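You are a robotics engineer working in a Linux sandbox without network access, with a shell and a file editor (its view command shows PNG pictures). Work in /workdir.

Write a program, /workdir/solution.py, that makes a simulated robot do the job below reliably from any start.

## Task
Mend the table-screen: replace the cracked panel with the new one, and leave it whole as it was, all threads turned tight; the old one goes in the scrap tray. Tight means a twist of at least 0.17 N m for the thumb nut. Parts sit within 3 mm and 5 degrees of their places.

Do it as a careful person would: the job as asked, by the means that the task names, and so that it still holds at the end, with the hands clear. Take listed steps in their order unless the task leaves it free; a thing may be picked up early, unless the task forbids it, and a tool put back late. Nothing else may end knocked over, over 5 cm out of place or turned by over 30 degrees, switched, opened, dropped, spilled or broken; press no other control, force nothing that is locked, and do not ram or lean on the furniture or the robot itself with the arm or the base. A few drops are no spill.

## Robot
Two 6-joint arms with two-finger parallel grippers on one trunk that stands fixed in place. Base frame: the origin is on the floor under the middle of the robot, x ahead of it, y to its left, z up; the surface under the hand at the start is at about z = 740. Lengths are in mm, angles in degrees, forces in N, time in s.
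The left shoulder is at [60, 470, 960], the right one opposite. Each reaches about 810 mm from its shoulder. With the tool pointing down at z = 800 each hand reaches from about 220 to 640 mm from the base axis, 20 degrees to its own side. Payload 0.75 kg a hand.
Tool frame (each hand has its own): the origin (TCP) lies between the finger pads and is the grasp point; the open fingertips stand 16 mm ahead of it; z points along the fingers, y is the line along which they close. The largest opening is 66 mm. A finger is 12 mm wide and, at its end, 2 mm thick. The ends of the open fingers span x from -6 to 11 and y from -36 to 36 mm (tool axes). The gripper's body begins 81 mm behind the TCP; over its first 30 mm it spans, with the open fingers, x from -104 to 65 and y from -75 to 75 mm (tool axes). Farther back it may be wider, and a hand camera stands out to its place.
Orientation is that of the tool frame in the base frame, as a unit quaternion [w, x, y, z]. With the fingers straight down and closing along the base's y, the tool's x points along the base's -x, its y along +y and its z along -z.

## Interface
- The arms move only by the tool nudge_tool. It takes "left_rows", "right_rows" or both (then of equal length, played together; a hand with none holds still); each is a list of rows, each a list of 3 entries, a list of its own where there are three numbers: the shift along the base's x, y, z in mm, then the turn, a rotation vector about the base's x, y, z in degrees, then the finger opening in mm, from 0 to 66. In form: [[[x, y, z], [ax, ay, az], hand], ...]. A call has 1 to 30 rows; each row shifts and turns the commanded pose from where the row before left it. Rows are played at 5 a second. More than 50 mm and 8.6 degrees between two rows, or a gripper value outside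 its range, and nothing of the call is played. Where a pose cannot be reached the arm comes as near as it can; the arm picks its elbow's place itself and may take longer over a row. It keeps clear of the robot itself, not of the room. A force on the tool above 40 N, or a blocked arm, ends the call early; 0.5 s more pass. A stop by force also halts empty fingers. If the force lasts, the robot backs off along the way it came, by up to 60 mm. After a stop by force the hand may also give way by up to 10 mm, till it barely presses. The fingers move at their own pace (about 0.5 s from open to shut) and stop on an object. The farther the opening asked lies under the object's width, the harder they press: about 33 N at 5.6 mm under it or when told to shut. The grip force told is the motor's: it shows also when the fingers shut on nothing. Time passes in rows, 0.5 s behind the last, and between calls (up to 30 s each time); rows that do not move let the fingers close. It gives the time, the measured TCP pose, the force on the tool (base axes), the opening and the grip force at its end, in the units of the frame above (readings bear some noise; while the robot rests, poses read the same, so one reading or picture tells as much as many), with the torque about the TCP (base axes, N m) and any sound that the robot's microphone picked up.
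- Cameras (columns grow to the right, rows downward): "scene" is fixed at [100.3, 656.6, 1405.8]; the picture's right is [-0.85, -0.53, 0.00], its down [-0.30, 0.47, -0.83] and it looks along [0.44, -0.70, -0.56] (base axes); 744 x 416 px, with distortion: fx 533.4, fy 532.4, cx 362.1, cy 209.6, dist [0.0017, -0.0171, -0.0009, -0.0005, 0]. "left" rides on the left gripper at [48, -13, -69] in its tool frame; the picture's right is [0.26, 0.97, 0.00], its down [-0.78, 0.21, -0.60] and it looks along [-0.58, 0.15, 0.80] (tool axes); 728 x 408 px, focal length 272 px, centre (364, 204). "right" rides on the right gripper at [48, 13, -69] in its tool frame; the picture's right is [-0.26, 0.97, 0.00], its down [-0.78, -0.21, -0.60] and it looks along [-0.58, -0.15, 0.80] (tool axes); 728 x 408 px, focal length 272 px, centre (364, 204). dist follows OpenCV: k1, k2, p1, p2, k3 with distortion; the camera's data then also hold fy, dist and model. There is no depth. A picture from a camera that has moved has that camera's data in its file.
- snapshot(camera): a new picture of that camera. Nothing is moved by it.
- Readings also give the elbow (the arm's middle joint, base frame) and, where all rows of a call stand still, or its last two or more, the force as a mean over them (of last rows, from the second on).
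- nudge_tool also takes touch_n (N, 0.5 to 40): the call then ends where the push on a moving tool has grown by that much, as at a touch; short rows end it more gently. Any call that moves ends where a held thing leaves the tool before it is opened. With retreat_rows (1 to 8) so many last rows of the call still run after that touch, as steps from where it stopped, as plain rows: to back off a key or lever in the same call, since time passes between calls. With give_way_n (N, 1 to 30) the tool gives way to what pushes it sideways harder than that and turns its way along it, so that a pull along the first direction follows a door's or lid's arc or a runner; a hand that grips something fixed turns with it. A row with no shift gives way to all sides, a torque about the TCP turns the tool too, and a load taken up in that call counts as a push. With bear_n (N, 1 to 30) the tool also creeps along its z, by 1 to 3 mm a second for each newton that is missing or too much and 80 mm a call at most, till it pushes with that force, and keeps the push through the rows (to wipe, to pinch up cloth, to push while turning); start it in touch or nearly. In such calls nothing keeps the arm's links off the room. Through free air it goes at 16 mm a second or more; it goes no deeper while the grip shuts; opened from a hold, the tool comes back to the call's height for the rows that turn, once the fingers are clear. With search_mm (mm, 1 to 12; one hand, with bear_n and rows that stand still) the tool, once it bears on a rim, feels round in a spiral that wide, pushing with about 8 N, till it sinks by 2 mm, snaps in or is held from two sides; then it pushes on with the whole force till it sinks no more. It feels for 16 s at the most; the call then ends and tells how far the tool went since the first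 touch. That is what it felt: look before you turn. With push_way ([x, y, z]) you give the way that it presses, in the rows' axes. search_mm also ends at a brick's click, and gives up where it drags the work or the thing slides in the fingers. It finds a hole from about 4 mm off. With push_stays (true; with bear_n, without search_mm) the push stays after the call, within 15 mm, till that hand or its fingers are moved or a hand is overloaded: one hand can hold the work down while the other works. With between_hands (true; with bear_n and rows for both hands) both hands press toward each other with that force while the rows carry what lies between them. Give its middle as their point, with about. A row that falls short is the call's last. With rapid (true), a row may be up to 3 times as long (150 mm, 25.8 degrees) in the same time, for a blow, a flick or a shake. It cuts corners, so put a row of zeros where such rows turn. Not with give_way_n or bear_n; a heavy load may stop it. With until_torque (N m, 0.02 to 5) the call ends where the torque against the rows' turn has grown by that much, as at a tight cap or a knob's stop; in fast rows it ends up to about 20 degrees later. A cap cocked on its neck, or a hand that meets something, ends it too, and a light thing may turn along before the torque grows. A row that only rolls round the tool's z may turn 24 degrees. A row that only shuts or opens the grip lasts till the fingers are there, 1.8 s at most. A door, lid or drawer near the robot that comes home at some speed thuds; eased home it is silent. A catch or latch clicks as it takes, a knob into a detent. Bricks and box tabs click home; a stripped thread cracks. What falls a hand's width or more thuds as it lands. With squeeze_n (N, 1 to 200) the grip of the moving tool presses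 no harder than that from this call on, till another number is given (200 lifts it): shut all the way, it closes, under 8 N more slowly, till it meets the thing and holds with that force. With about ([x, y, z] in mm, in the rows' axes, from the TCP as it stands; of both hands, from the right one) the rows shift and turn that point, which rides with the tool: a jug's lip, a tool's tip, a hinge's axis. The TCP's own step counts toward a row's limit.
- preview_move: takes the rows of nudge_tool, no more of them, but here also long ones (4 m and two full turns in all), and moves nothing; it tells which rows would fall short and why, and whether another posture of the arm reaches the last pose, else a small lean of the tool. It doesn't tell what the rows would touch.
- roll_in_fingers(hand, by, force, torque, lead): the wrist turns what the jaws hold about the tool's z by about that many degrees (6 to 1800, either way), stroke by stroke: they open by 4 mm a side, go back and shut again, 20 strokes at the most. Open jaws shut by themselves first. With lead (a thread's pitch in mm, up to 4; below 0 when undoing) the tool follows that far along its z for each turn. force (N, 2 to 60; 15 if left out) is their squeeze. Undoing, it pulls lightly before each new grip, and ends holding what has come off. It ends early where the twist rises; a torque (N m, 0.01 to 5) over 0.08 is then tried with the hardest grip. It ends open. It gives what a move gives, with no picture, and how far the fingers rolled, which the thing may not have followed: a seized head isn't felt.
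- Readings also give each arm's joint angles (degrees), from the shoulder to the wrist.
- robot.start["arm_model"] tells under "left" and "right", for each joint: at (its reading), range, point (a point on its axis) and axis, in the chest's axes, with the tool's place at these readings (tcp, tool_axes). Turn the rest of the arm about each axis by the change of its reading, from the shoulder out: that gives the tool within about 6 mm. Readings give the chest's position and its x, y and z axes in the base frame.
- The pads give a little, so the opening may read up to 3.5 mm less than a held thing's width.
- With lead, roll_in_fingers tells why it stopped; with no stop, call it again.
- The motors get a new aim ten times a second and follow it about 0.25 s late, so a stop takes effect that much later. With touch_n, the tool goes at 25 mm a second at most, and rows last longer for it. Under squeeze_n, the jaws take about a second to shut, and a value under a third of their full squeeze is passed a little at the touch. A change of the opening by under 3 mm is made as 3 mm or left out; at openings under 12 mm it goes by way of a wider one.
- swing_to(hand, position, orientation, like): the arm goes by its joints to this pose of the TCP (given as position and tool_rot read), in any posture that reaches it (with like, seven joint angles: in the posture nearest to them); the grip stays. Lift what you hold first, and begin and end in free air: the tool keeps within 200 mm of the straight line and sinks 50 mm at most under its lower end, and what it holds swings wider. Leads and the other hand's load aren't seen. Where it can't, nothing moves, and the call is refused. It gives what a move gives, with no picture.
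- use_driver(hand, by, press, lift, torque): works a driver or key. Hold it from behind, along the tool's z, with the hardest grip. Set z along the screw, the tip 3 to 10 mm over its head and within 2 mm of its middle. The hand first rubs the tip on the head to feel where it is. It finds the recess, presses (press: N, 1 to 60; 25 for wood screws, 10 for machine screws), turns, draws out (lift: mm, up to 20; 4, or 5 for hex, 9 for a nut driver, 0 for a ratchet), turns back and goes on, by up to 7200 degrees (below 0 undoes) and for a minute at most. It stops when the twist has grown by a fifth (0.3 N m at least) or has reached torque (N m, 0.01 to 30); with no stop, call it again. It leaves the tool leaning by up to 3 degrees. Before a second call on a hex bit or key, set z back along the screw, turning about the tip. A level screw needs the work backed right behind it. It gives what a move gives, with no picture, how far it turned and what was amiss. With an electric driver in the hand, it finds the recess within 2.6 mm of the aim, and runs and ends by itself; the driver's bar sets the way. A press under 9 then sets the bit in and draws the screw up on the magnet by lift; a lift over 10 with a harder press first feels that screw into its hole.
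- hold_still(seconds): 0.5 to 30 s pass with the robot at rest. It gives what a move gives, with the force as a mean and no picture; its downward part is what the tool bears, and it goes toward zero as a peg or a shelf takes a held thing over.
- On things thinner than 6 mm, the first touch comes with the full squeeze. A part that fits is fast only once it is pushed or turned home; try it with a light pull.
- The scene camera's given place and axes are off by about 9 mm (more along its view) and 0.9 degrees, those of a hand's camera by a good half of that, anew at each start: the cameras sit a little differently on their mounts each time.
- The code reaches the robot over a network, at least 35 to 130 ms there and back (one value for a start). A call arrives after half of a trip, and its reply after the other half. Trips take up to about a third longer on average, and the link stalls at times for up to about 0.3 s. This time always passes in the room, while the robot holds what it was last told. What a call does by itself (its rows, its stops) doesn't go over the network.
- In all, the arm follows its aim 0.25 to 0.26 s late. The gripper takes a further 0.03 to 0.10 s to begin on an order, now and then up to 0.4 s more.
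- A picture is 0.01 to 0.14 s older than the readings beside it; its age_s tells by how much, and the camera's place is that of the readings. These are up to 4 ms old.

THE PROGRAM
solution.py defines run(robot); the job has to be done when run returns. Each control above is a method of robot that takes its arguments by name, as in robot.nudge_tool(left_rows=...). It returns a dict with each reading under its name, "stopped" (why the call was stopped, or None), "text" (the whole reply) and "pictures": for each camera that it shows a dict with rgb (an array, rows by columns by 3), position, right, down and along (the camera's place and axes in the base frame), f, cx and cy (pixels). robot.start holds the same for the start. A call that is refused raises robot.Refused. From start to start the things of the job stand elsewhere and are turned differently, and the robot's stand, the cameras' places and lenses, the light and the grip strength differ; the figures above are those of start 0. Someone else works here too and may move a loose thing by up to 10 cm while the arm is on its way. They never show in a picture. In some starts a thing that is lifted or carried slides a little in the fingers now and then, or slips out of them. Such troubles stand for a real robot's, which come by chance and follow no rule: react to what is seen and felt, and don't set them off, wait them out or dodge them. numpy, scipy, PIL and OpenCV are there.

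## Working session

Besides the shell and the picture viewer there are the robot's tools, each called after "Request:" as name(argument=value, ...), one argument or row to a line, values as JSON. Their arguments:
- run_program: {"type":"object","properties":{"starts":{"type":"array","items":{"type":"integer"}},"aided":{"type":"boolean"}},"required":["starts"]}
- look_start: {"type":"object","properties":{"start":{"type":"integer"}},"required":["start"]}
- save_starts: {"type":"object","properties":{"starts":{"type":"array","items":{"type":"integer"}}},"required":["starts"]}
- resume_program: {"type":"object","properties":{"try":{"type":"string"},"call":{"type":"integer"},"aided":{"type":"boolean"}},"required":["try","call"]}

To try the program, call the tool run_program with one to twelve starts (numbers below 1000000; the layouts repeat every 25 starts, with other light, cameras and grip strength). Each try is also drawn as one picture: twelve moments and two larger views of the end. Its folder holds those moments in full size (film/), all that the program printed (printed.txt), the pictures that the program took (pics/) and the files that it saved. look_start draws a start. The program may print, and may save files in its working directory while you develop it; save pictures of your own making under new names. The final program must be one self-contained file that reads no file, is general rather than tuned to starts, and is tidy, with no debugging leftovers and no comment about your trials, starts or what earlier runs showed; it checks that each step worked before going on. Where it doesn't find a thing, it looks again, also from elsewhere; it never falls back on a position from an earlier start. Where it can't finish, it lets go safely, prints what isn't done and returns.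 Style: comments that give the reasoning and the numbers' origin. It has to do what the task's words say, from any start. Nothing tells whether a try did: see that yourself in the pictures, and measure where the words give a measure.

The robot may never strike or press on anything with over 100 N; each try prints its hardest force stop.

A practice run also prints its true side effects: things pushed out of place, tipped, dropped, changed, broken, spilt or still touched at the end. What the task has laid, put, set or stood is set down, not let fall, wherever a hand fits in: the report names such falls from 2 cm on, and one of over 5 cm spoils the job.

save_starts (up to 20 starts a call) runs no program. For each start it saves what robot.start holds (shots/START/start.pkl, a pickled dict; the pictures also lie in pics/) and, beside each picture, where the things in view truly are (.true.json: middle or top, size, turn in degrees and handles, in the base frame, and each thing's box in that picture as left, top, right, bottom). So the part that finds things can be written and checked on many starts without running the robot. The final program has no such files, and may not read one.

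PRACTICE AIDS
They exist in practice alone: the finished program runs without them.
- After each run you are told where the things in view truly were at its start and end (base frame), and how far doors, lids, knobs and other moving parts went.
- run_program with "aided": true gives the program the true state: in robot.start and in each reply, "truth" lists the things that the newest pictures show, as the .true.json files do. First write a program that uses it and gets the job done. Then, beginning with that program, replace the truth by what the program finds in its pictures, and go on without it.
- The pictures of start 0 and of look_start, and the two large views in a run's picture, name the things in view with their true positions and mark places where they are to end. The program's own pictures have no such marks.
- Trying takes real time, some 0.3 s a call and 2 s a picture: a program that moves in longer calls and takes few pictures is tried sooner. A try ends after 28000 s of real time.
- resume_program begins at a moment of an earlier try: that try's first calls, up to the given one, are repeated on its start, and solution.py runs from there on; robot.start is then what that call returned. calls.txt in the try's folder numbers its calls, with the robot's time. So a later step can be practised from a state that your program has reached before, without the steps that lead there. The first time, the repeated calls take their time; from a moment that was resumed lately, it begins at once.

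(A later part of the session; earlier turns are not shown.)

```bash
cd /workdir && cat dev/final.sh && wc -l src/*.py && cat src/g_job.py
```

```text
#!/bin/bash
# the tidy build: the sources without their development lines
cd /workdir; cat src/*.py | grep -v '^ *log(\|# DEV$\|: log(' > ${1:-solution.py}; python3 -m py_compile ${1:-solution.py}
grep -n 'DEV\|[^.]log(\|truth\|short(' ${1:-solution.py}; awk 'length>120{print "long",FNR}' ${1:-solution.py}; wc -l ${1:-solution.py}
    89 src/a_base.py
   188 src/b_shapes.py
   255 src/c_camera.py
   320 src/d_arm.py
   404 src/e_scene.py
   298 src/f_work.py
   988 src/g_job.py
  2542 total
# ---------------------------------------------------------------------------------------------
# The job
# ---------------------------------------------------------------------------------------------
FINGERTIP = np.array([3.5, 0, TIP])  # the middle of the shut fingers' ends
NUT_GRIP = pose((0, 0, TIP + 3.5), DOWN)  # fingertips just under the nut's twelve-sided head
NUT_WIDE, RAIL_WIDE, BAR_HIGH, CREST_WIDE, POST_WIDE, PANEL_WIDE = 25.0, 24.0, 12.0, 11.0, 21.5, 6.0
NUT_OPEN, RAIL_OPEN, PANEL_OPEN = 36, 44, 30
NUT_FREE = 158.0  # six turns of 1 mm over the rail the nut leaves the thread
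LEAN = 40         # leaning so far over a nut, the gripper's body is still 8 mm clear of the table
STROKE = 168.0    # the last joint turns this far either way
# The twist read at a tight nut: the task's 0.17 N m, 0.04 for the wrist's own friction, 0.04 for the
# hand's weight on the nut, and a margin. The fingers only slip round the nut at about 0.55.
TIGHT = 0.32


def edge_grips(height, offsets, leans):
    """Grips across an upright plate with the fingertips at this height, the most upright first.

    The hand leans within the plate's plane, which gives it up to 100 mm more reach. Its camera
    is kept on the upper side.
    """
    choices = sorted(product(offsets, leans, (1, -1)), key=lambda c: 1.5 * c[0] + c[1])
    return [pose((0, side * offset, height), turn([-side * lean, 0, 0]) @ turn(UP * 90 * side) @ DOWN)
            @ pose(-FINGERTIP) for offset, lean, side in choices]


def nut_grips(nut):
    """Grips on a nut as it lies, in groups by how far the fingers are off its axis.

    The last group takes a nut that lies on its rim by the faces, only to bring it into the open.
    """
    where, groups = nut.world(), {}
    axis = where[:3, 2]
    heading = np.degrees(np.arctan2(axis[1], axis[0]))
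    yaws = range(0, 360, 30) if tilt_of(where) < 20 else heading + np.add.outer((0, 20, -20), range(0, 360, 90)).ravel()
    for yaw, lean in product(sorted(yaws, key=lambda yaw: abs(wrap(yaw))), range(-LEAN, LEAN + 1, 10)):
        # The fingertips go 4 mm past the middle of the head, but stay 3 mm over what it lies on.
        tool = pose(apply(where, HEAD), turn(UP * yaw) @ turn([0, lean, 0]) @ DOWN) @ pose(4 * UP - FINGERTIP)
        tool = shifted(tool, UP * max(0, nut.lowest() + 3 - apply(tool, [(-2, 0, TIP), (9, 0, TIP)])[:, 2].min()))
        across, off = abs(tool[:3, 1] @ axis), np.degrees(np.arccos(np.clip(-tool[:3, 2] @ axis, -1, 1)))
        if off < 3 and axis[2] > 0.99:
            groups.setdefault(0, []).append(upright(0, 0, 0, yaw - yaw_of(where)) @ NUT_GRIP)
        elif across < 0.4 or across > 0.9:
            groups.setdefault(round(off / 10 + 3 * across + 20 * (across > 0.9)), []).append(inv(where) @ tool)
    return [groups[key] for key in sorted(groups)]


def spare_grips(rail):
    """Grips that only serve to bring the rail into the open: grips, the hand's roll about it, and its width.

    A bar on its side is taken beside the crest. On that, or on the crest, the pads overlap so far that
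    they turn the rail square to themselves; so the hand may come rolled, away from what is in its way.
    """
    quarters = round(np.degrees(np.arctan2(-rail.world()[2, 0], rail.world()[2, 2])) / 90)
    bar, crest = pose(UP * 6, turn([0, -90 * quarters, 0])), pose(UP * 19.5)
    holds = ([(bar, (62, 85), BAR_HIGH)] if quarters % 2 else
             [(crest, (0,), CREST_WIDE)] * (quarters == 0) + [(bar, (0, 30, 62, 85), RAIL_WIDE)])
    return [([middle @ grip for grip in edge_grips(-2.5, offsets, (0, 10, 20, 30))],
             middle @ pose(axes=turn([0, roll, 0])) @ inv(middle), width)
            for middle, offsets, width in holds for roll in ((0, 9, -9, 18, -18) if width < RAIL_WIDE else (0,))]


RAIL_GRIPS = edge_grips(3.5, (0,), (0, 10, 20, 30))
POST_GRIPS = edge_grips(95, (79,), (50, 60, 70))
PANEL_GRIPS = edge_grips(PANEL_HIGH - 25, (0, 15, 30), (0, 10, 20, 30))
PANEL_OUT = POST_TOP - BASE_TOP  # the panel is out of its grooves when it has risen so far
RAIL_OUT = STUD_TOP - POST_TOP   # and the rail off the studs
HALF_TURN = upright(0, 0, 0, 180)


class Job(Worker):
    def __init__(self, robot):
        self.stand = Thing("screen", stand_shape(), yaws=range(-81, 90, 9))
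        self.rail = Thing("rail", rail_shape(), lies=RAIL_LIES)
        self.nuts = [Thing(f"{side} thumb nut", nut_shape(), yaws=[0], lies=NUT_LIES) for side in ("left", "right")]
        self.old = Thing("cracked panel", panel_shape())
        self.new = Thing("new panel", panel_shape(), pose(UP * HOLDER_FLOOR), range(0, 180, 6))
        self.holder = Thing("holder", holder_shape())
        self.tray = Thing("scrap tray", tray_shape())
        self.leaflet = Thing("leaflet", leaflet_shape())
        super().__init__(robot, [self.stand, self.rail, *self.nuts, self.old, self.new,
                                 self.holder, self.tray, self.leaflet])
        self.seats = {self.rail: pose(UP * POST_TOP), self.old: pose(UP * BASE_TOP), self.new: pose(UP * BASE_TOP),
                      self.nuts[0]: pose((0, STUD_Y, RAIL_TOP)), self.nuts[1]: pose((0, -STUD_Y, RAIL_TOP))}
        for thing in (self.rail, self.old, *self.nuts):
            self.scene.put(thing, self.stand, self.seats[thing], [0.1, 0.1, 0.1, 0.3, 0.3, 0.15])
        self.scene.put(self.holder, self.new, np.eye(4), [0.01] * 6)
        for nut in self.nuts:
            nut.shelves = [self.stand, self.holder]
        self.screen_home, self.tight, self.put_off = None, set(), set()
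        self.work_place = None  # where the screen has to come back to, while it is slid out of the way
        self.surveyed = self.shaken = self.scrapped = False

    # -- survey --

    def calibrate(self):
        """Find each camera's true mount from its own fingers, seen wide and half open, and its colours."""
        robot = self.scene.robot
        for arm in self.arms:
            shots = [arm.first_shot]
            arm.swing(arm.posture(self.home(arm)))
            for opening in (24, 50):
                arm.grip(opening)
                shots.append((robot.snapshot(camera=arm.name)["pictures"][arm.name]["rgb"], arm.width, arm.world()))
            arm.grip(66)
            arm.camera.calibrate([(rgb, opening) for rgb, opening, _ in shots])
            arm.camera.learn_table([(rgb, tool) for rgb, _, tool in shots])

    def survey(self):
        scene, stand = self.scene, self.stand
        first = self.search(stand)
        scene.put(self.leaflet, None, stand.world(), [0.01] * 6)
        # Each arm sees the screen from two sides, which tells how far its joints' readings are off.
        # These pictures also show the bare table before the screen, and where to seek the rest.
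        hints = {self.tray: (0, None), self.new: (0, None)}
        for arm in (first, self.other(first)):
            for aim, heading, pitch in (((-90, 0, 40), -80 * arm.side, 50), (stand.middle, 0, 70)):
                self.make_way(arm)
                if self.face(arm, apply(stand.world(), aim), heading, pitch, 360) and scene.look(arm, stand):
                    scene.note_table(arm, scene.shot)
                    for thing, (best, _) in hints.items():
                        where, area, shown = scene.guess(arm, scene.shot, thing, table_grid((420, 0), (220, 650), 16))
                        if area * shown > best:
                            hints[thing] = area * shown, where
        self.screen_home = stand.world()
        scene.put(self.leaflet, None, self.screen_home, [0.01] * 6)
        for thing, (_, where) in hints.items():
            thing.pose = where
            self.search(thing)
        # Wherever the screen stands, there is table.
        scene.bare[stand.shape[0].gap(apply(inv(stand.world()), scene.cells + UP * 10)) < 25] = 1
        self.surveyed = True

    def search(self, thing):
        """Where someone else has moved the screen, that is its place from now on."""
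        before = thing.pose
        arm = super().search(thing)
        if thing is self.stand and self.surveyed:
            self.screen_home = thing.world() @ inv(before) @ self.screen_home
        return arm

    # -- reach --

    def strain(self):
        """How far the arms still have to stretch at most, for the nuts and the panels' ways out and in."""
        stand, changed = self.stand, self.new.parent is self.stand
        top = stand.world() @ pose(UP * (POST_TOP + 14))
        ends = [self.tray] * (self.old.parent is stand) + [self.holder] * (not changed)
        arms = [self.by_nearness(thing.world()[:3, 3])[0] for thing in ends]
        nuts = [nut for nut in self.nuts if not (changed and nut.parent is stand)]
        return max([min(arm.stretch(top @ grip) for grip in PANEL_GRIPS) for arm in arms]
                   + [self.nut_arm(nut).stretch(self.over_stud(nut)) for nut in nuts], default=0)

    @contextmanager
    def screen_at(self, where):
        """Plan as if the screen stood there."""
        here, self.stand.pose = self.stand.pose, where
        try:
            yield
        finally:
            self.stand.pose = here

    def parking_plan(self):
        """Places for the parts that are still to come off or are in a hand, or None.

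        Where room is scarce, the long rail has to have the first pick.
        """
        hands = {}
        for thing in (*self.nuts, self.rail):
            if thing.parent in self.arms:
                hands[thing] = thing.parent, inv(thing.pose)
            elif thing.parent is self.old.parent is self.stand:
                hands[thing] = self.rail_hand() if thing is self.rail else (self.nut_arm(thing), NUT_GRIP)
        for order in (list(hands), list(hands)[::-1]):
            plan, taken = {}, []
            for thing in order:
                arm, grip = hands[thing]
                where = plan[thing] = self.parking(arm, thing, grip, taken)
                if where is None:
                    break
                taken += [(prism, where) for prism in thing.shape]
                taken += [(prism, where @ grip) for prism in gripper_shape(RAIL_OPEN) if prism.middle[2] > 0]
            else:
                return plan
        return None

    def choose(self, thing, grips, places, opening, arms=None, but=(), spare=0):
        """The first arm that can have a thing at all these poses with room for the hand, and its best grip."""
        obstacles = self.scene.solids([other for other in self.scene.things
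                                       if not any(map(other.rides_on, (thing, *but, *self.arms)))])
        obstacles.append((PLATFORM, np.eye(4)))
        for arm in arms or self.by_nearness(places[0][:3, 3]):
            # A grip is the worse, the less it has of 25 mm of reach to spare and of 18 mm round the
            # gripper's body, which no camera watches. Of equal ones the first is taken.
            costs = [max(REACH - 25, *(arm.stretch(place @ grip) for place in places)) for grip in grips]
            best, least = None, np.inf
            for k in np.argsort(costs, kind="stable"):
                tools = [place @ grips[k] for place in places]
                passed = tools + [tools[0] @ pose(-UP * 45)]
                if (costs[k] < least and all(arm.stretch(tool) < REACH - spare for tool in tools)
                        and all(map(arm.reaches, tools))
                        and all(room(tool, hand(opening), obstacles, spare) > 2 for tool in passed)):
                    gap = clearance([(prism, tool) for prism in GRIPPER_BODY for tool in passed], obstacles, 18)
                    if costs[k] + 2.5 * (18 - gap) < least:
                        best, least = grips[k], costs[k] + 2.5 * (18 - gap)
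            if best is not None:
                return arm, best
        raise Trouble(f"no grip on the {thing.name} is within reach")

    def place_for_screen(self, stretch, suits=lambda: True):
        """The nearest place to which the screen can slide, where an arm's stretch is in reach and it suits.

        It is to have 8 mm to spare in reach, at the table's edge and beside other things, or else 3.
        """
        stand, here, gaps = self.stand, self.stand.world(), self.bare_gap()
        others = self.scene.solids([thing for thing in self.scene.things
                                    if not thing.rides_on(stand) and thing is not self.leaflet])
        places = [shifted(self.leaflet.world(), (x, y, 0)) for x in range(-170, 21, 10) for y in range(-100, 101, 5)]
        places.sort(key=lambda where: norm((where - here)[:3, 3]))
        now = clearance([(stand.shape[2], here)], others)

        def free(where, spare):
            way = (where - here)[:3, 3]
            return self.on_bare(gaps, apply(where, [(-30, 0, 0)]))[0] > spare and all(
                clearance([(stand.shape[2], shifted(where, -part * way))], others, spare)
                > min(spare - 2, now - 2 if part else spare) for part in (0, 0.25, 0.5, 0.75))

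        for spare, where in product((8, 3), [here] + places):
            with self.screen_at(where):
                if stretch() < REACH - spare and (where is here or free(where, spare)) and suits():
                    return where
        raise Trouble("there is no place for the screen that lets the arms go on")

    def post_hold(self, places, arms):
        """The first of these arms that can hold the screen by its post at all these places, and its grip."""
        for arm in arms:
            with suppress(Trouble):
                own_side = [grip for grip in POST_GRIPS if grip[1, 3] * arm.side > 0]
                return self.choose(self.stand, own_side, places, RAIL_OPEN, [arm])
        return None

    def slide_screen(self, where, arms):
        """Take the screen by a post and slide it to this place. The hand keeps hold of it."""
        stand = self.stand
        hold = self.post_hold([stand.world(), where], arms)
        if hold is None:
            raise Trouble("no post of the screen is within reach")
        arm, grip = hold
        self.locate(arm, stand)
        self.reach_round(arm, stand, grip, RAIL_OPEN, (50,))
        self.clasp(arm, stand, POST_WIDE)
        self.take(arm, stand, grip)
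        beyond = np.zeros(3)
        for _ in range(4):
            # Only the place and the turn about the vertical are changed, so the base stays flat.
            here = stand.world()
            slide = upright(*where[:2, 3], 0, yaw_of(where)) @ inv(upright(*here[:2, 3], 0, yaw_of(here)))
            way = (where - here)[:3, 3] * [1, 1, 0]
< truncated lines 272-688 >
...ore the screen, as it may hang lower in the fingers than it was taken.
        self.make_way(arm)
        if not self.over_seat(thing):
            if stretch() > REACH:
                self.retire(arm)
                self.leave(self.slide_screen(self.place_for_screen(stretch), [helper]))
            self.travel(arm, over(entry + 14, across=-35))
        self.watch(arm, thing, seat)
        if not self.over_seat(thing):
            if stretch() > REACH + 3:
                raise Trouble(f"the {thing.name} has slid, and its seat is out of reach")
            arm.line(over(entry + 12, across=self.miss(thing, seat)[3]), 40)
            arm.line(over(entry + 12), 40)
        if heights(0.3).max() > entry - 4:
            # The camera tells the way across to about 1 mm; tries after the second go round that.
            for across in (0, 0, 1.3, -1.3, 2.3, -2.3):
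                arm.settle(over(entry + 5, tilt, inside, across), 0.8, 2)
                heights(0.3)
                arm.settle(over(entry + 5, tilt, inside, across), 0.6, 4)
                arm.line(over(entry - 6, tilt, inside, across), 12, learn=False)
                if heights(0.7)[0] < entry - 3:
                    break
            else:
                raise Trouble(f"the {thing.name} doesn't go in")
            for swing in (0, 0, 1.5, -1.5, 2.7, -2.7):
                arm.line(over(entry - 6, tilt, outside, 0, swing), 10, learn=False)
                arm.line(over(entry - 10, 0, 0.8 * outside, 0, swing), 6, learn=False)
                if heights(1).max() < entry - 5:
                    break
            else:
                arm.line(over(entry + 10), 20)
                raise Trouble(f"the {thing.name} goes in at one end only")
        for height in (entry / 2, -2, -8, -16):
            arm.line(over(min(height, self.miss(thing, seat)[5])), 30, learn=False)
            left = heights(2).max()
            if left < 2:
                break
        arm.relax()
        if left > 15:
            raise Trouble(f"the {thing.name} sticks half way in")
        arm.grip(RAIL_OPEN)
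        self.scene.put(thing, stand, shifted(seat, UP * left / 2), [0.5 + left / 4, 0.3, 0.3, 0.4, 0.6, 2 + left / 2])
        self.rise(arm, 50)
        self.see(helper, stand)
        log('free', self.miss(thing, seat))

    # -- nuts, going on --

    def nut_hold(self, nut):
        """The best arm, grip and opening for picking a nut up, or None."""
        arms = [self.nut_arm(nut), self.other(self.nut_arm(nut))]
        places = [nut.world(), shifted(nut.world(), UP * 60)]
        for grips, opening in product(nut_grips(nut), (RAIL_OPEN, NUT_OPEN)):
            with suppress(Trouble):
                return *self.choose(nut, grips, places, opening, arms), opening
        return None

    def fetch_nut(self, nut):
        """Pick a nut up, straight from above if it stands upright and in the open.

        Else it is taken with the hand leaning one way and parked with it leaning the other way,
        which turns it by up to 80 degrees each time.
        """
        self.locate(self.nut_arm(nut), nut, 220)
        if nut.fallen:
            self.study(nut, 150)
        hold = self.nut_hold(nut)
        if hold is None and not (self.seated(self.new) and self.seated(self.rail)):
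            # A nut that has fallen beside the new panel is in the open once that has left its holder.
            self.put_off.add(nut)
            return
        self.put_off.discard(nut)
        arm, grip, opening = hold or self.make_room(nut, lambda: self.nut_hold(nut))
        log('grip', arm.name, opening, short(nut.world() @ grip), 'off', np.degrees(np.arccos(-grip[2, 2])))
        self.reach_round(arm, nut, grip, opening, (45, 20))
        self.clasp(arm, nut, (NUT_HIGH, NUT_WIDE) if nut.fallen else NUT_WIDE)
        # The pads turn it square to themselves: they lie on its rim, or else on its faces.
        axis = grip[2, :3] * ([0, 1, 0] if arm.width < 19 and abs(grip[2, 1]) > 0.1 else [1, 0, 1])
        head = apply(inv(arm.world()) @ nut.world(), HEAD) * [1, 0, 1]
        axes = DOWN @ Rotation.align_vectors([DOWN @ axis], [UP])[0].as_matrix()
        self.scene.put(nut, arm, pose(head, axes) @ pose(-HEAD), [1, 1, 1, 1, 1, 1])
        nut.fallen = grip[2, 2] > -0.999
        self.rise(arm, 40)

    def start_nut(self, arm):
        """Slip the held nut over the tip of its stud, and give it a first turn under light pressure."""
        nut, stand = self.held(arm), self.stand

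        def over(height):
            place = apply(stand.world() @ self.seats[nut], UP * (height - RAIL_TOP))
            return self.bring(arm, upright(*place, yaw_of(nut.world())))

        self.make_way(arm)
        self.travel(arm, self.over_stud(nut))
        self.scene.unsettle(stand, 2, 1)
        self.scene.unsettle(nut, 2.5, 3)
        self.see(arm, nut, stand)
        arm.roll(-arm.spin * STROKE)
        self.see(arm, nut, stand)
        for _ in range(6):
            arm.settle(over(STUD_TOP + 4), 0.8, 2)
            self.see(arm, nut, stand)
            log('hover', self.miss(nut, self.seats[nut]))
            arm.settle(over(STUD_TOP + 4), 0.5, 4)
            log('settled', self.miss(nut, self.seats[nut]))
            arm.line(over(NUT_FREE - 5), 12, learn=False, ease=False)
            log('lowered', self.miss(nut, self.seats[nut]))
            self.scene.loosen(stand, on_table(0.7, 0.5))
            self.scene.loosen(nut, [1, 1, 0, 0.3, 0.3, 1])
            self.see(arm, nut, stand)
            log('seen', self.miss(nut, self.seats[nut]))
            if self.nut_height(nut) < STUD_TOP - 3:
                break
        else:
            raise Trouble(f"the {nut.name} doesn't go onto its stud")
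        self.scene.put(nut, stand, shifted(self.seats[nut], UP * (NUT_FREE - RAIL_TOP)), [0.1, 0.1, 0.1, 0.3, 0.3, 2])
        arm.roll(arm.spin * STROKE)
        arm.relax()
        self.run_down(arm, nut, NUT_FREE - 2.5)
        self.back_off(arm, 25)

    def run_down(self, arm, nut, height):
        """Spin a nut down to this height with a light grip. The hand ends open and wound back."""
        for count in range(12):
            self.wind_back(arm, nut, arm.spin)
            log('stroke', count, '%.2f' % self.nut_height(nut), short(self.stand.world()))
            if self.nut_height(nut) < height:
                return
            # If three strokes haven't brought it down, it is pressed into its thread once more.
            if count % 3 == 2 and self.nut_height(nut) > NUT_FREE - 1.2:
                self.clasp(arm, nut, NUT_WIDE)
                arm.line(shifted(arm.world(), -UP * 5), 20, learn=False, ease=False)
                arm.roll(arm.spin * STROKE)
                arm.relax()
            else:
                self.clasp(arm, nut, NUT_WIDE, 12)
                arm.roll(arm.spin * STROKE)
        raise Trouble(f"the {nut.name} doesn't take its thread")

    def tighten(self, nut):
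        """Screw a nut down with the hand of its own side, while the other hand holds the screen.

        Left to itself, the light screen spins round on the table at 0.13 N m.
        """
        arm = self.arms[self.nuts.index(nut)]
        helper = self.other(arm)
        self.slide_screen(self.place_for_screen(lambda: arm.stretch(self.over_stud(nut))), [helper])
        self.reach_round(arm, nut, NUT_GRIP, NUT_OPEN, (22,))
        self.run_down(arm, nut, RAIL_TOP + 1.7)
        for _ in range(5):
            if self.turn_home(arm, nut):
                break
            self.wind_back(arm, nut, arm.spin)
        else:
            raise Trouble(f"the {nut.name} doesn't get tight")
        arm.relax()
        arm.grip(NUT_OPEN)
        self.see(arm, nut)
        log('tight at', self.nut_height(nut))
        if self.nut_height(nut) > RAIL_TOP + 2:
            raise Trouble(f"the {nut.name} is tight before it is down")
        self.tight.add(nut)
        self.back_off(arm, 22)
        self.leave(helper)

    def turn_home(self, arm, nut):
        """One stroke, step by step, with a look at the twist after each. True if the nut got tight.

        Once the nut bears on the rail, the twist grows by up to 0.02 N m a degree.
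        """
        self.clasp(arm, nut, NUT_WIDE)
        last, step = 0.0, 3.0
        while arm.spin * arm.aim[5] + step < STROKE:
            arm.roll(arm.aim[5] + arm.spin * step)
            twist = abs(arm.twist)
            if twist > 0.1: log('twist %.3f q7 %.1f w %.1f' % (arm.twist, arm.q[5], arm.width), truth('thumb nut'))
            if min(twist, last) > TIGHT - 0.03 and twist + last > 2 * TIGHT:
                return True
            last, step = twist, np.clip((TIGHT - twist) / 0.022, 1.5, 2 * step)
        return False

    # -- the order of the work --

    def seated(self, thing):
        return thing.parent is self.stand and thing.placed() and abs(self.miss(thing, self.seats[thing])[5]) < 3

    def over_seat(self, thing):
        return norm(self.miss(thing, self.seats[thing])[3:5]) < 10

    def at_home(self):
        """The screen has to end within 50 mm and 30 degrees of its place; this keeps well inside."""
        away = between(self.screen_home, self.stand.world())
        return norm(away[3:]) < 20 and norm(away[:3]) < 10

    def next_step(self):
        """What is due now, judged by where the parts are: a method and its arguments, or None."""
        stand, rail, old, new = self.stand, self.rail, self.old, self.new
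        if self.shaken:
            return self.recover,
        if any(arm.camera.table is None for arm in self.arms):
            return self.calibrate,
        if not self.surveyed:
            return self.survey,
        for arm in self.arms:
            thing = self.held(arm)
            if thing is old:
                return self.lay_in_tray, arm
            if thing is new or (thing is rail and new.parent is stand and not rail.fallen):
                return self.set_in, arm
            if (thing in self.nuts and new.parent is rail.parent is stand and not thing.fallen
                    and arm.stretch(self.over_stud(thing)) < REACH + 3):
                return self.start_nut, arm
            if thing is not None:
                return self.park, arm
        for nut in self.nuts:
            if nut.fallen and nut not in self.put_off:
                return self.fetch_nut, nut
        if self.strain() > REACH - 1:
            return self.draw_near,
        if old.parent is stand:
            for nut in self.nuts:
                if nut.parent is stand:
                    return (self.draw_near,) if self.parking_plan() is None else (self.unscrew, nut)
            return (self.lift_rail,) if rail.parent is stand else (self.pull_old,)
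        for thing in (new, rail):
            if not self.seated(thing):
                return self.fetch, thing
        for nut in self.nuts:
            if nut.parent is not stand:
                return self.fetch_nut, nut
        # The nut that is nearer to its own arm comes first: the screen may have to slide for the other.
        for arm, nut in sorted(zip(self.arms, self.nuts), key=lambda pair: pair[0].stretch(self.over_stud(pair[1]))):
            if nut not in self.tight:
                return self.tighten, nut
        return None if self.at_home() else (self.move_screen, self.screen_home)

    def recover(self):
        """After a trouble: stop pushing, open the empty hands, and see how things stand now."""
        scene, stand, slipped = self.scene, self.stand, None
        self.shaken = False
        for arm in self.arms:
            thing = self.held(arm)
            arm.relax()
            if thing is stand:
                with suppress(Trouble):
                    self.leave(arm)
            elif thing is not None and arm.width < 1.5:
                slipped, over_seat = thing, self.over_seat(thing)
                below = upright(*thing.world()[:2, 3], TABLE, yaw_of(thing.world())) @ thing.rest
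                scene.put(thing, None, None if thing is self.old else below, on_table(30, 30))
                thing.fallen = bool(thing.lies)
            if self.held(arm) is None:
                arm.grip(RAIL_OPEN)
        if not self.surveyed:
            return
        arm = next(arm for arm in self.by_nearness(stand.world()[:3, 3]) if self.held(arm) is None)
        scene.unsettle(stand, 5, 5)
        self.locate(arm, stand)
        if slipped is not None and over_seat:
            # It may have slid back down its studs or grooves.
            elsewhere = slipped.pose
            scene.put(slipped, stand, self.seats[slipped], [0.3, 0.3, 0.3, 0.4, 0.4, 4])
            if scene.look(arm, stand) and scene.shares[slipped] > SURE:
                slipped.fallen = False
                return
            scene.put(slipped, None, elsewhere, on_table(30, 30))
        if slipped is not None and slipped.fallen:
            self.search(slipped)

    # -- the end --

    def let_go(self, arm):
        """Put away what the hand still holds, or at least lower it onto whatever is under it."""
        thing = self.held(arm)
        if thing not in (None, self.stand) and not self.over_seat(thing):
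            with suppress(Trouble):
                (self.lay_in_tray if thing in (self.old, self.new) else self.park)(arm)
        if self.held(arm) is not None:
            with suppress(Trouble):
                arm.touch_down(shifted(arm.world(), UP * (TABLE - thing.lowest())), 5)
            arm.grip(RAIL_OPEN)
            self.scene.hand_over(thing, None, on_table(3, 3))
            self.back_off(arm, 50)

    def undone(self):
        checks = {"the cracked panel isn't in the scrap tray": self.old.parent is self.tray and self.scrapped,
                  "the new panel isn't in the screen": self.seated(self.new),
                  "the rail isn't on the screen": self.seated(self.rail),
                  "the screen isn't at its place": not self.surveyed or self.at_home()}
        checks.update({f"the {nut.name} isn't tightened": nut in self.tight for nut in self.nuts})
        return [text for text, done in checks.items() if not done]


def run(robot):
    job = Job(robot)
    # The job has some 22 steps. Each trouble costs two more, and each regrasp of a fallen nut too.
    troubles = 0
    for _ in range(70):
        try:
            step = job.next_step()
            if step is None:
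                break
            begin_step(job, step)  # DEV
            step[0](*step[1:])
        except Exception as trouble:  # whatever it was, the job goes on or ends with the hands clear
            print(f"Trouble: {trouble}")
            note_trouble(job, trouble)  # DEV
            job.shaken, troubles = True, troubles + 1
            if troubles == 12:
                break
    for finish, arm in product((job.let_go, job.retire), job.arms):
        with suppress(Exception):
            finish(arm)
    print("Not done: " + "; ".join(job.undone()) if job.undone() else "The screen is mended.")
```

```bash
cd /workdir && sed -n 268,690p src/g_job.py
```

```text
        arm.relax()
        return arm

    def move_screen(self, where):
        self.leave(self.slide_screen(where, self.by_nearness(self.tray.world()[:3, 3])))

    def draw_near(self):
        """Bring the screen to where the arms reach all of it, and have room to park its parts."""
        self.work_place = None
        self.move_screen(self.place_for_screen(self.strain, lambda: self.parking_plan() is not None))

    def make_room(self, thing, hold):
        """Slide the screen away from a thing till `hold` finds a way to take it, and give that way."""
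        stand, here = self.stand, self.stand.world()
        self.work_place = here if self.work_place is None else self.work_place

        def gap():
            return clearance(self.scene.solids([thing]), self.scene.solids(self.scene.group(stand)), 150)

        def suits():
            # A place has to do even if the slide ends 6 mm short. To save time, only ever wider gaps are tried.
            where = stand.world()
            way = (where - here)[:3, 3]
            if gap() < tried[-1] + 8 or self.post_hold([here, where], self.arms) is None:
                return False
            tried.append(gap())
            with self.screen_at(shifted(where, -6 * way / norm(way))):
                return hold() is not None

        tried = [gap()]
        self.move_screen(self.place_for_screen(lambda: 0, suits))
        found = hold()
        if found is None:
            raise Trouble(f"no grip on the {thing.name} is within reach")
        return found

    def leave(self, arm):
        """Let go of a thing that stands on the table, back off and see that it stands there."""
        thing = self.held(arm)
        where = thing.world()
        arm.relax()
        arm.grip(RAIL_OPEN if abs(arm.world()[2, 1]) < 0.3 else arm.width + 12)  # one finger may lie under it
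        self.scene.put(thing, None, upright(*where[:2, 3], TABLE, yaw_of(where)), on_table(3, 2))
        self.back_off(arm, 50)
        if not thing.fallen:
            self.see(arm, thing)

    def lie_for(self, thing, grip):
        """How a thing is to be set down: upright, or a fallen one as nearly so as the hand can lean.

        Tilted by 45 degrees, the rail is 10 past its balance, and sinks onto its underside.
        """
        if not thing.fallen:
            return np.eye(4)
        if thing is self.rail:
            turns = (turn([0, tilt, 0]) for tilt in (0, 45, -45, 135))
            return resting(thing.shape, next(axes for axes in turns if axes[2] @ grip[:3, 2] < -0.5))
        turns = {lean: turn([0, lean, 0]) @ DOWN @ grip[:3, :3].T for lean in range(-LEAN, LEAN + 1, 2)}
        return resting(thing.shape, turns[max(turns, key=lambda lean: turns[lean][2, 2] - abs(lean) / 1e4)])

    def regrips(self, arm, thing, where):
        """If a thing that this hand sets down so can be taken on from there: by the best grips, or the next."""
        if not thing.fallen and (thing is self.rail or arm is self.nut_arm(thing)):
            return True
        if thing is self.rail:
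            return where[2, 2] < 0.9 or all(self.hold_for_seat(thing, shifted(where, (x, 0, 0))) for x in (-5, 5))
        lying, rights_itself = Thing(thing.name, thing.shape), where[2, 2] > np.cos(35 * RAD)
        lying.pose = upright(*where[:2, 3], TABLE, 0) if rights_itself else where
        grips = sum(nut_grips(lying)[:1 if rights_itself else 2], [])
        arms = [self.nut_arm(thing)] if rights_itself else self.arms
        with suppress(Trouble):
            return self.choose(thing, grips, [lying.pose], NUT_OPEN, arms, spare=8)
        return False

    def parking(self, arm, thing, grip, taken):
        """The best pose on bare table at which this hand can set a thing down, or None.

        If the screen is only slid out of the way, the place has to suit when it is back, too.
        """
        if self.work_place is None:
            return self.bare_place(arm, thing, grip, taken)
        taken = taken + self.scene.solids(self.scene.group(self.stand))
        with self.screen_at(self.work_place):
            return self.bare_place(arm, thing, grip, taken)

    def bare_place(self, arm, thing, grip, taken):
        scene, gaps, lie = self.scene, self.bare_gap(), self.lie_for(thing, grip)
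        # Beyond the tray the table may end, and a wooden floor looks just like it.
        x, y = scene.cells[..., 0], scene.cells[..., 1]
        places = scene.cells[(gaps > 15) & (x < self.leaflet.world()[0, 3] + 30)
                             & (y > self.tray.world()[1, 3]) & (y < self.holder.world()[1, 3] + 170)]
        others = [other for other in scene.things if other is not thing and other.parent not in self.arms]
        obstacles = scene.solids(others) + taken + [(PLATFORM, np.eye(4))]
        fingertips = apply(grip, [(3, 25, TIP), (3, -25, TIP)])
        outline = np.concatenate([prism.points[::12] for prism in thing.shape] + [fingertips])
        palm = np.array(list(product(np.linspace(-104, 65, 6), np.linspace(-75, 75, 6), [-81])))
        options = []
        for yaw in (0, 90, 180, -90) if thing is self.rail and not thing.fallen else range(0, 360, 45):
            # All places are first judged at once, by a few points of the thing and the hand.
            turned = upright(0, 0, 0, yaw) @ lie
            wrist = apply(turned @ grip, (0, 0, -arm.hand_length)) + UP * 60
            edge = self.on_bare(gaps, places[:, None] + apply(turned, outline)).min(1)
            fit = np.flatnonzero((edge > 6) & (norm(places + wrist - arm.shoulder, axis=1) < REACH - 10))
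            points = places[fit, None] + apply(turned, np.r_[outline, apply(grip, palm)])
            free = np.min([prism.gap(apply(inv(frame), points)).min(1) for prism, frame in obstacles], 0)
            # A good place is near, has room, isn't hidden behind the screen nor right at the shoulder.
            cost = (norm(places[fit] - thing.world()[:3, 3], axis=1)
                    + 8 * np.maximum(20 - edge[fit], 0) + 8 * np.maximum(25 - free, 0)
                    + 300 * (places[fit, 0] > self.stand.world()[0, 3])
                    + 2 * np.maximum(300 - norm((places[fit] - arm.shoulder)[:, :2], axis=1), 0))
            options += [(cost[k], *places[fit[k]], yaw) for k in np.flatnonzero(free > 10)]
        for _, *place in sorted(options):
            where = upright(*place) @ lie
            solids = [(prism, where) for prism in thing.shape]
            solids += [(prism, where @ grip) for prism in gripper_shape(RAIL_OPEN)]
            if (clearance(solids, obstacles, 10) >= 10 and arm.reaches(where @ grip)
                    and arm.smooth([shifted(where @ grip, UP * 45), where @ grip]) and self.regrips(arm, thing, where)):
                return where
        return None

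    def park(self, arm):
        thing = self.held(arm)
        if thing in self.nuts and not thing.fallen:
            thing.pose = pose(thing.pose[:3, 3], inv(NUT_GRIP)[:3, :3])  # a round thing has no turn of its own
        plan = self.parking_plan()
        if plan is None:
            raise Trouble(f"there is no bare place for the {thing.name}")
        where = plan[thing]
        log('park at', short(where))
        self.travel(arm, shifted(self.bring(arm, where), UP * 45))
        arm.line(shifted(self.bring(arm, where), UP * (12 if thing in self.nuts else 20)), 60)
        touched = arm.touch_down(self.bring(arm, where), 10)
        log('touch at', short(thing.world()))
        # It may have slid in the fingers, by as much as they overlap it, and so touch that much sooner.
        if not touched or thing.lowest() > TABLE + (10 if thing in self.nuts else 22):
            self.scene.bare[norm(self.scene.cells - where[:3, 3], axis=2) < 60] = 0
            self.rise(arm, 55)
            raise Trouble(f"there is no bare table under the {thing.name}")
        thing.fallen = where[2, 2] < np.cos(15 * RAD)
        self.leave(arm)

    # -- nuts --

    def nut_pose(self, arm, nut):
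        """The grip on a nut with the hand turned as it is."""
        return upright(*nut.world()[:3, 3], yaw_of(arm.world() @ pose(axes=DOWN))) @ NUT_GRIP

    def nut_height(self, nut):
        return (inv(self.stand.world()) @ nut.world())[2, 3]

    def over_stud(self, nut):
        """The hand's pose with the nut 12 mm over the tip of its stud."""
        return self.stand.world() @ shifted(self.seats[nut], UP * 25) @ NUT_GRIP

    def nut_arm(self, nut):
        return min(self.arms, key=lambda arm: arm.stretch(self.over_stud(nut)))

    def wind_back(self, arm, nut, way):
        """Open, turn the hand back for a stroke this way round, and centre it on the nut anew."""
        arm.grip(NUT_OPEN)
        arm.roll(-way * STROKE)
        # Each stroke drags the light screen along by about 1 mm and half a degree.
        self.scene.loosen(self.stand, on_table(2, 2))
        self.scene.loosen(nut, [0, 0, 0, 0.1, 0.1, 1])
        self.see(arm, nut)
        arm.settle(self.nut_pose(arm, nut), 0.9)

    def break_loose(self, arm, nut):
        """The first stroke. It takes about as much twist as spins the light screen on the table.

        So the hand bears down on the nut, and a look after 16 degrees tells which of them turns.
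        """
        self.clasp(arm, nut, NUT_WIDE)
        start, grip, yaw = arm.aim[5], arm.world(), yaw_of(self.stand.world())
        for press in (4, 7, 10):
            arm.line(shifted(grip, -UP * press), 20, learn=False, ease=False)
            arm.roll(start - arm.spin * 16)
            self.scene.loosen(self.stand, on_table(1, 5), nut.world())
            self.see(arm, nut)
            log('loosen', press, short(self.stand.world()), arm.twist)
            if abs(wrap(yaw_of(self.stand.world()) - yaw)) < 4:
                arm.roll(-arm.spin * STROKE)
                arm.relax()
                return
        raise Trouble(f"the screen turns along with the {nut.name}")

    def unscrew(self, nut):
        arm = self.nut_arm(nut)
        way = -arm.spin
        self.locate(arm, nut)
        self.reach_round(arm, nut, NUT_GRIP, NUT_OPEN, (30,))
        for count in range(14):
            self.wind_back(arm, nut, way)
            free = self.nut_height(nut) > NUT_FREE - 1 and count >= 6
            log('stroke', count, '%.2f' % self.nut_height(nut), short(self.stand.pose))
            if count == 0:
                self.break_loose(arm, nut)
            else:
                self.clasp(arm, nut, NUT_WIDE, 12)
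                arm.roll(way * STROKE)
            if free:
                break
        else:
            raise Trouble(f"the {nut.name} doesn't come off")
        self.clasp(arm, nut, NUT_WIDE)
        self.scene.put(nut, arm, inv(NUT_GRIP), [1.5, 1.5, 0.01, 1, 1, 1.5])
        self.rise(arm, 19, 30)
        self.see(arm, nut, self.stand)
        return arm

    # -- rail and panels --

    def rail_hand(self):
        where = self.stand.world() @ self.seats[self.rail]
        return self.choose(self.rail, RAIL_GRIPS, [where, shifted(where, UP * 55)], RAIL_OPEN, but=self.nuts)

    def lift_rail(self):
        rail = self.rail
        arm, grip = self.rail_hand()
        self.locate(arm, rail)
        self.reach_round(arm, rail, grip, RAIL_OPEN, (50,))
        self.clasp(arm, rail, RAIL_WIDE)
        self.take(arm, rail, grip)
        self.rise(arm, 45, 30)
        self.see(arm, rail, self.stand)
        return arm

    def pull_old(self):
        old = self.old
        where = old.world()
        arms = self.by_nearness(self.tray.world()[:3, 3])[:1]
        arm, grip = self.choose(old, PANEL_GRIPS, [where, shifted(where, UP * (PANEL_OUT + 12))], PANEL_OPEN, arms)
        self.locate(arm, self.tray)
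        self.locate(arm, old)
        self.reach_round(arm, old, grip, PANEL_OPEN, (50,))
        self.clasp(arm, old, PANEL_WIDE)
        self.take(arm, old, grip)
        self.rise(arm, PANEL_OUT + 12, 40)
        return arm

    def laying(self, arm, low, slope, flip, yaw):
        """The tool's poses for laying the held panel in the tray with the fingers at this slope.

        The panel's far edge is set on the tray's floor. Then the fingers open, its near edge
        lies on the lower one, and that takes it down and slips out so low over the floor.
        """
        side = self.tray.world() @ upright(0, 0, 0, yaw)
        foot, outward = side @ pose((-71, 0, TRAY_FLOOR + 3)), side[:3, 0]
        tool = self.bring(arm, foot @ pose(axes=turn([0, 90 - slope, 0])) @ flip)
        tips = apply(inv(foot) @ tool, FINGERTIP + np.outer([1, -1], [0, RAIL_OPEN / 2, 0]))
        x, _, z = tips[tips[:, 2].argmin()]
        down = (np.sqrt((PANEL_HIGH - 8) ** 2 - low ** 2) - x) * outward + (low - z) * UP
        # On the way the hand gives up its lean within the panel's plane, so that it gets lower.
        lean = np.degrees(np.arctan(tool[2, 0] / tool[2, 2]))
        steps = [(0, 0, 0), (0.5, 0, 0), (1, 0, 0), (1, 20, 0), (1, 22, 20), (1, 26, 60)]
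        return [shifted(tool, down * part + outward * out + UP * up) @ pose(FINGERTIP, turn([0, lean * part, 0]))
                @ pose(-FINGERTIP) for part, out, up in steps]

    def lay_in_tray(self, arm, sure=False):
        tray, panel = self.tray, self.held(arm)
        obstacles = self.obstacles(arm, tray) + [(prism, tray.world()) for prism in tray.shape[1:]]
        for manner in product(range(18, 50, 6), range(35, 71, 5), (np.eye(4), HALF_TURN), (90, -90)):
            way = self.laying(arm, *manner)
            hover = shifted(way[0], UP * 50)
            if all(room(tool, hand(RAIL_OPEN), obstacles) > 6 for tool in way) and arm.smooth([hover] + way):
                path = self.route(arm, hover)
                if path is not None:
                    break
        else:
            raise Trouble("the hand has no room over the scrap tray")
        log('laying', manner[:2], manner[3], [round(room(tool, hand(44), obstacles)) for tool in way])
        arm.follow(path)
        self.scene.unsettle(tray, 2, 1)
        if not self.scene.look(arm, tray) and not sure:
            # Either the tray has been moved, or the panel hides too much of it.
            self.retire(arm)
            self.locate(self.other(arm), tray)
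            self.make_way(arm)
            return self.lay_in_tray(arm, True)
        way = self.laying(arm, *manner)
        arm.line(shifted(way[0], UP * 15), 40, learn=False)
        arm.touch_down(way[0], 2)
        log('foot', short(inv(tray.world()) @ panel.world()))
        self.scene.put(panel, tray, inv(tray.world()) @ self.lying(panel.world()), [8, 0.3, 0.3, 0.5, 8, 8])
        arm.grip(RAIL_OPEN)
        for tool in (way[2], way[3], way[5]):
            arm.line(tool, 40, learn=False)
        self.locate(arm, tray)
        # The panel's face covers 0.55 of the tray's floor.
        floor = table_grid((0, 0), (100, 75), 5) - UP * (TABLE - 10)
        floor = apply(inv(arm.world() @ arm.camera.mount) @ tray.world(), floor)
        self.scrapped = sample(self.scene.shot.paint[CREAM], arm.camera.pixel(floor)).mean() > 0.3
        log('lies', sample(self.scene.shot.paint[CREAM], arm.camera.pixel(floor)).mean())

    @staticmethod
    def lying(leaning):
        """The pose of a leaning panel when it has sunk flat about its lower edge."""
        flat = leaning[:3, 2] * [1, 1, 0]
        flat /= norm(flat)
        face = UP * np.sign(leaning[2, 0])
        return pose((*leaning[:2, 3], TABLE + TRAY_FLOOR + 3), np.c_[face, np.cross(flat, face), flat])

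    def hold_for_seat(self, thing, where):
        """Arm, grip and opening with which the new panel or the rail can be taken there and set in, or None."""
        grips, wide, entry = ((RAIL_GRIPS, RAIL_OPEN, RAIL_OUT) if thing is self.rail
                              else (PANEL_GRIPS, PANEL_OPEN, PANEL_OUT))
        seat, options = self.stand.world() @ self.seats[thing], []
        for flip, opening in product((np.eye(4), HALF_TURN), (wide, wide - 8)):
            places = [where, shifted(where, UP * 60), seat @ flip, shifted(seat, UP * (entry + 14)) @ flip]
            with suppress(Trouble):
                arm, grip = self.choose(thing, grips, places, opening)
                roll = arm.posture(where @ grip)[5] - arm.posture(seat @ flip @ grip)[5]
                cost = arm.stretch(where @ grip) + 3 * tilt_of(grip) + abs(roll) / 10
                options.append(((-opening, cost), (arm, grip, opening)))
        return min(options, key=lambda option: option[0])[1] if options else None

    def fetch(self, thing):
        """Pick up the new panel or the rail."""
        self.locate(self.by_nearness(thing.world()[:3, 3])[0], thing)
        if thing.fallen:
            self.study(thing, 220)
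        hold = self.hold_for_seat(thing, thing.world()) if thing.world()[2, 2] > 0.9 else None
        if hold is None and thing is self.rail:
            return self.rescue_rail()
        arm, grip, opening = hold or self.make_room(thing, lambda: self.hold_for_seat(thing, thing.world()))
        thing.fallen = thing is self.rail  # if anything is amiss now, it is looked at more closely
        self.reach_round(arm, thing, grip, opening, (60,))
        self.clasp(arm, thing, RAIL_WIDE if thing is self.rail else PANEL_WIDE)
        thing.fallen = False
        if self.holder.parent is thing:
            self.scene.hand_over(self.holder, None, on_table(3, 2))
        self.take(arm, thing, grip)
        self.rise(arm, 45, 30)

    def spare_hold(self):
        """Arm, grip, roll and width with which the rail can be taken to a place in the open, or None."""
        rail = self.rail
        for (grips, roll, width), arm in product(spare_grips(rail), self.by_nearness(rail.world()[:3, 3])):
            where = rail.world() @ roll
            with suppress(Trouble):
                _, grip = self.choose(rail, grips, [where, shifted(where, UP * 60)], width + 18, [arm])
                if self.parking(arm, rail, grip, []) is not None:
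                    return arm, grip, roll, width
        return None

    def rescue_rail(self):
        """Pick up a rail that has rolled over or lies in a tight spot, to park it upright in the open."""
        rail = self.rail
        rail.fallen = True
        arm, grip, roll, width = self.spare_hold() or self.make_room(rail, self.spare_hold)
        log('rescue', arm.name, width, short(rail.world()), short(rail.world() @ roll @ grip))
        self.reach_round(arm, rail, roll @ grip, width + 18, (60, 25))
        self.clasp(arm, rail, width)
        self.take(arm, rail, grip)
        self.rise(arm, 45, 30)

    def seat_for(self, arm, thing):
        """The thing's seat, turned whichever way round the hand reaches better."""
        seats = [self.seats[thing] @ flip for flip in (np.eye(4), HALF_TURN)]
        return min(seats, key=lambda seat: arm.stretch(self.bring(arm, self.stand.world() @ seat)))

    def watch(self, arm, thing, seat):
        """Have the other hand's camera look on from two sides while this one sets a thing in."""
        helper, stand = self.other(arm), self.stand
        keep_out = [(prism, self.bring(arm, stand.world() @ shifted(seat, UP * height)))
                    for prism in gripper_shape(RAIL_OPEN) for height in (0, 60)]
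        target = apply(stand.world(), (0, 25 * helper.side, POST_TOP - 10))
        helper.grip(66)
        self.scene.unsettle(stand, 2, 1)
        self.scene.unsettle(thing, 6, 5)
        if self.face(helper, target, yaw_of(stand.world()) + 15 * arm.side, 30, 250, keep_out):
            self.scene.look(helper, thing, stand)
        if not self.face(helper, target, yaw_of(stand.world()) + 60 * arm.side, 30, 250, keep_out):
            raise Trouble(f"the {helper.name} arm finds no place to look from")
        self.see(helper, thing, stand)

    def miss(self, thing, seat):
        """How far a thing is from its seat, in the screen's axes."""
        return between(seat, inv(self.stand.world()) @ thing.world())

    def set_in(self, arm):
        """Lower the held rail onto its studs, or the held panel into its grooves."""
        thing, stand, helper = self.held(arm), self.stand, self.other(arm)
        seat = self.seat_for(arm, thing)
        # The round tips of the studs guide the rail. The panel has only 1 mm of play either way, so it
        # is tilted: its near corner goes in first, well inside, and is slid out to the groove's back.
        entry, tilt, inside, outside = (RAIL_OUT, 0, 0, 0) if thing is self.rail else (PANEL_OUT, 4, -4, 2.5)
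        corners = np.array([[0, side * PANEL_HALF, seat[2, 3]] for side in (helper.side, arm.side)])

        def over(height, tilt=0, out=0, across=0, swing=0):
            """The tool's pose for the near corner at this height, and the far one raised or swung."""
            axes = turn([arm.side * tilt, 0, swing / (2 * PANEL_HALF * RAD)])
            corner = pose(corners[0] + [across, helper.side * out, height], axes)
            return self.bring(arm, stand.world() @ corner @ pose(-corners[0]) @ seat)

        def heights(shift):
            """Look how high both corners are, after the screen may have been pushed so far."""
            self.scene.loosen(thing, [1, 1, 0.5, 0.3, 0.5, 0.5])
            self.scene.unsettle(stand, shift, shift / 2)
            self.see(helper, thing, stand)
            out = apply(inv(stand.world()) @ thing.world() @ inv(seat), corners)[:, 2] - seat[2, 3]
            log('seen', self.miss(thing, seat), out)
            return out

        def stretch():
            return max(arm.stretch(over(entry + 14)), arm.stretch(over(entry + 5, tilt, inside)))

        # It is first held before the screen, as it may hang lower in the fingers than it was taken.
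        self.make_way(arm)
        if not self.over_seat(thing):
            if stretch() > REACH:
                self.retire(arm)
                self.leave(self.slide_screen(self.place_for_screen(stretch), [helper]))
            self.travel(arm, over(entry + 14, across=-35))
        self.watch(arm, thing, seat)
        if not self.over_seat(thing):
            if stretch() > REACH + 3:
                raise Trouble(f"the {thing.name} has slid, and its seat is out of reach")
            arm.line(over(entry + 12, across=self.miss(thing, seat)[3]), 40)
            arm.line(over(entry + 12), 40)
        if heights(0.3).max() > entry - 4:
            # The camera tells the way across to about 1 mm; tries after the second go round that.
            for across in (0, 0, 1.3, -1.3, 2.3, -2.3):
```

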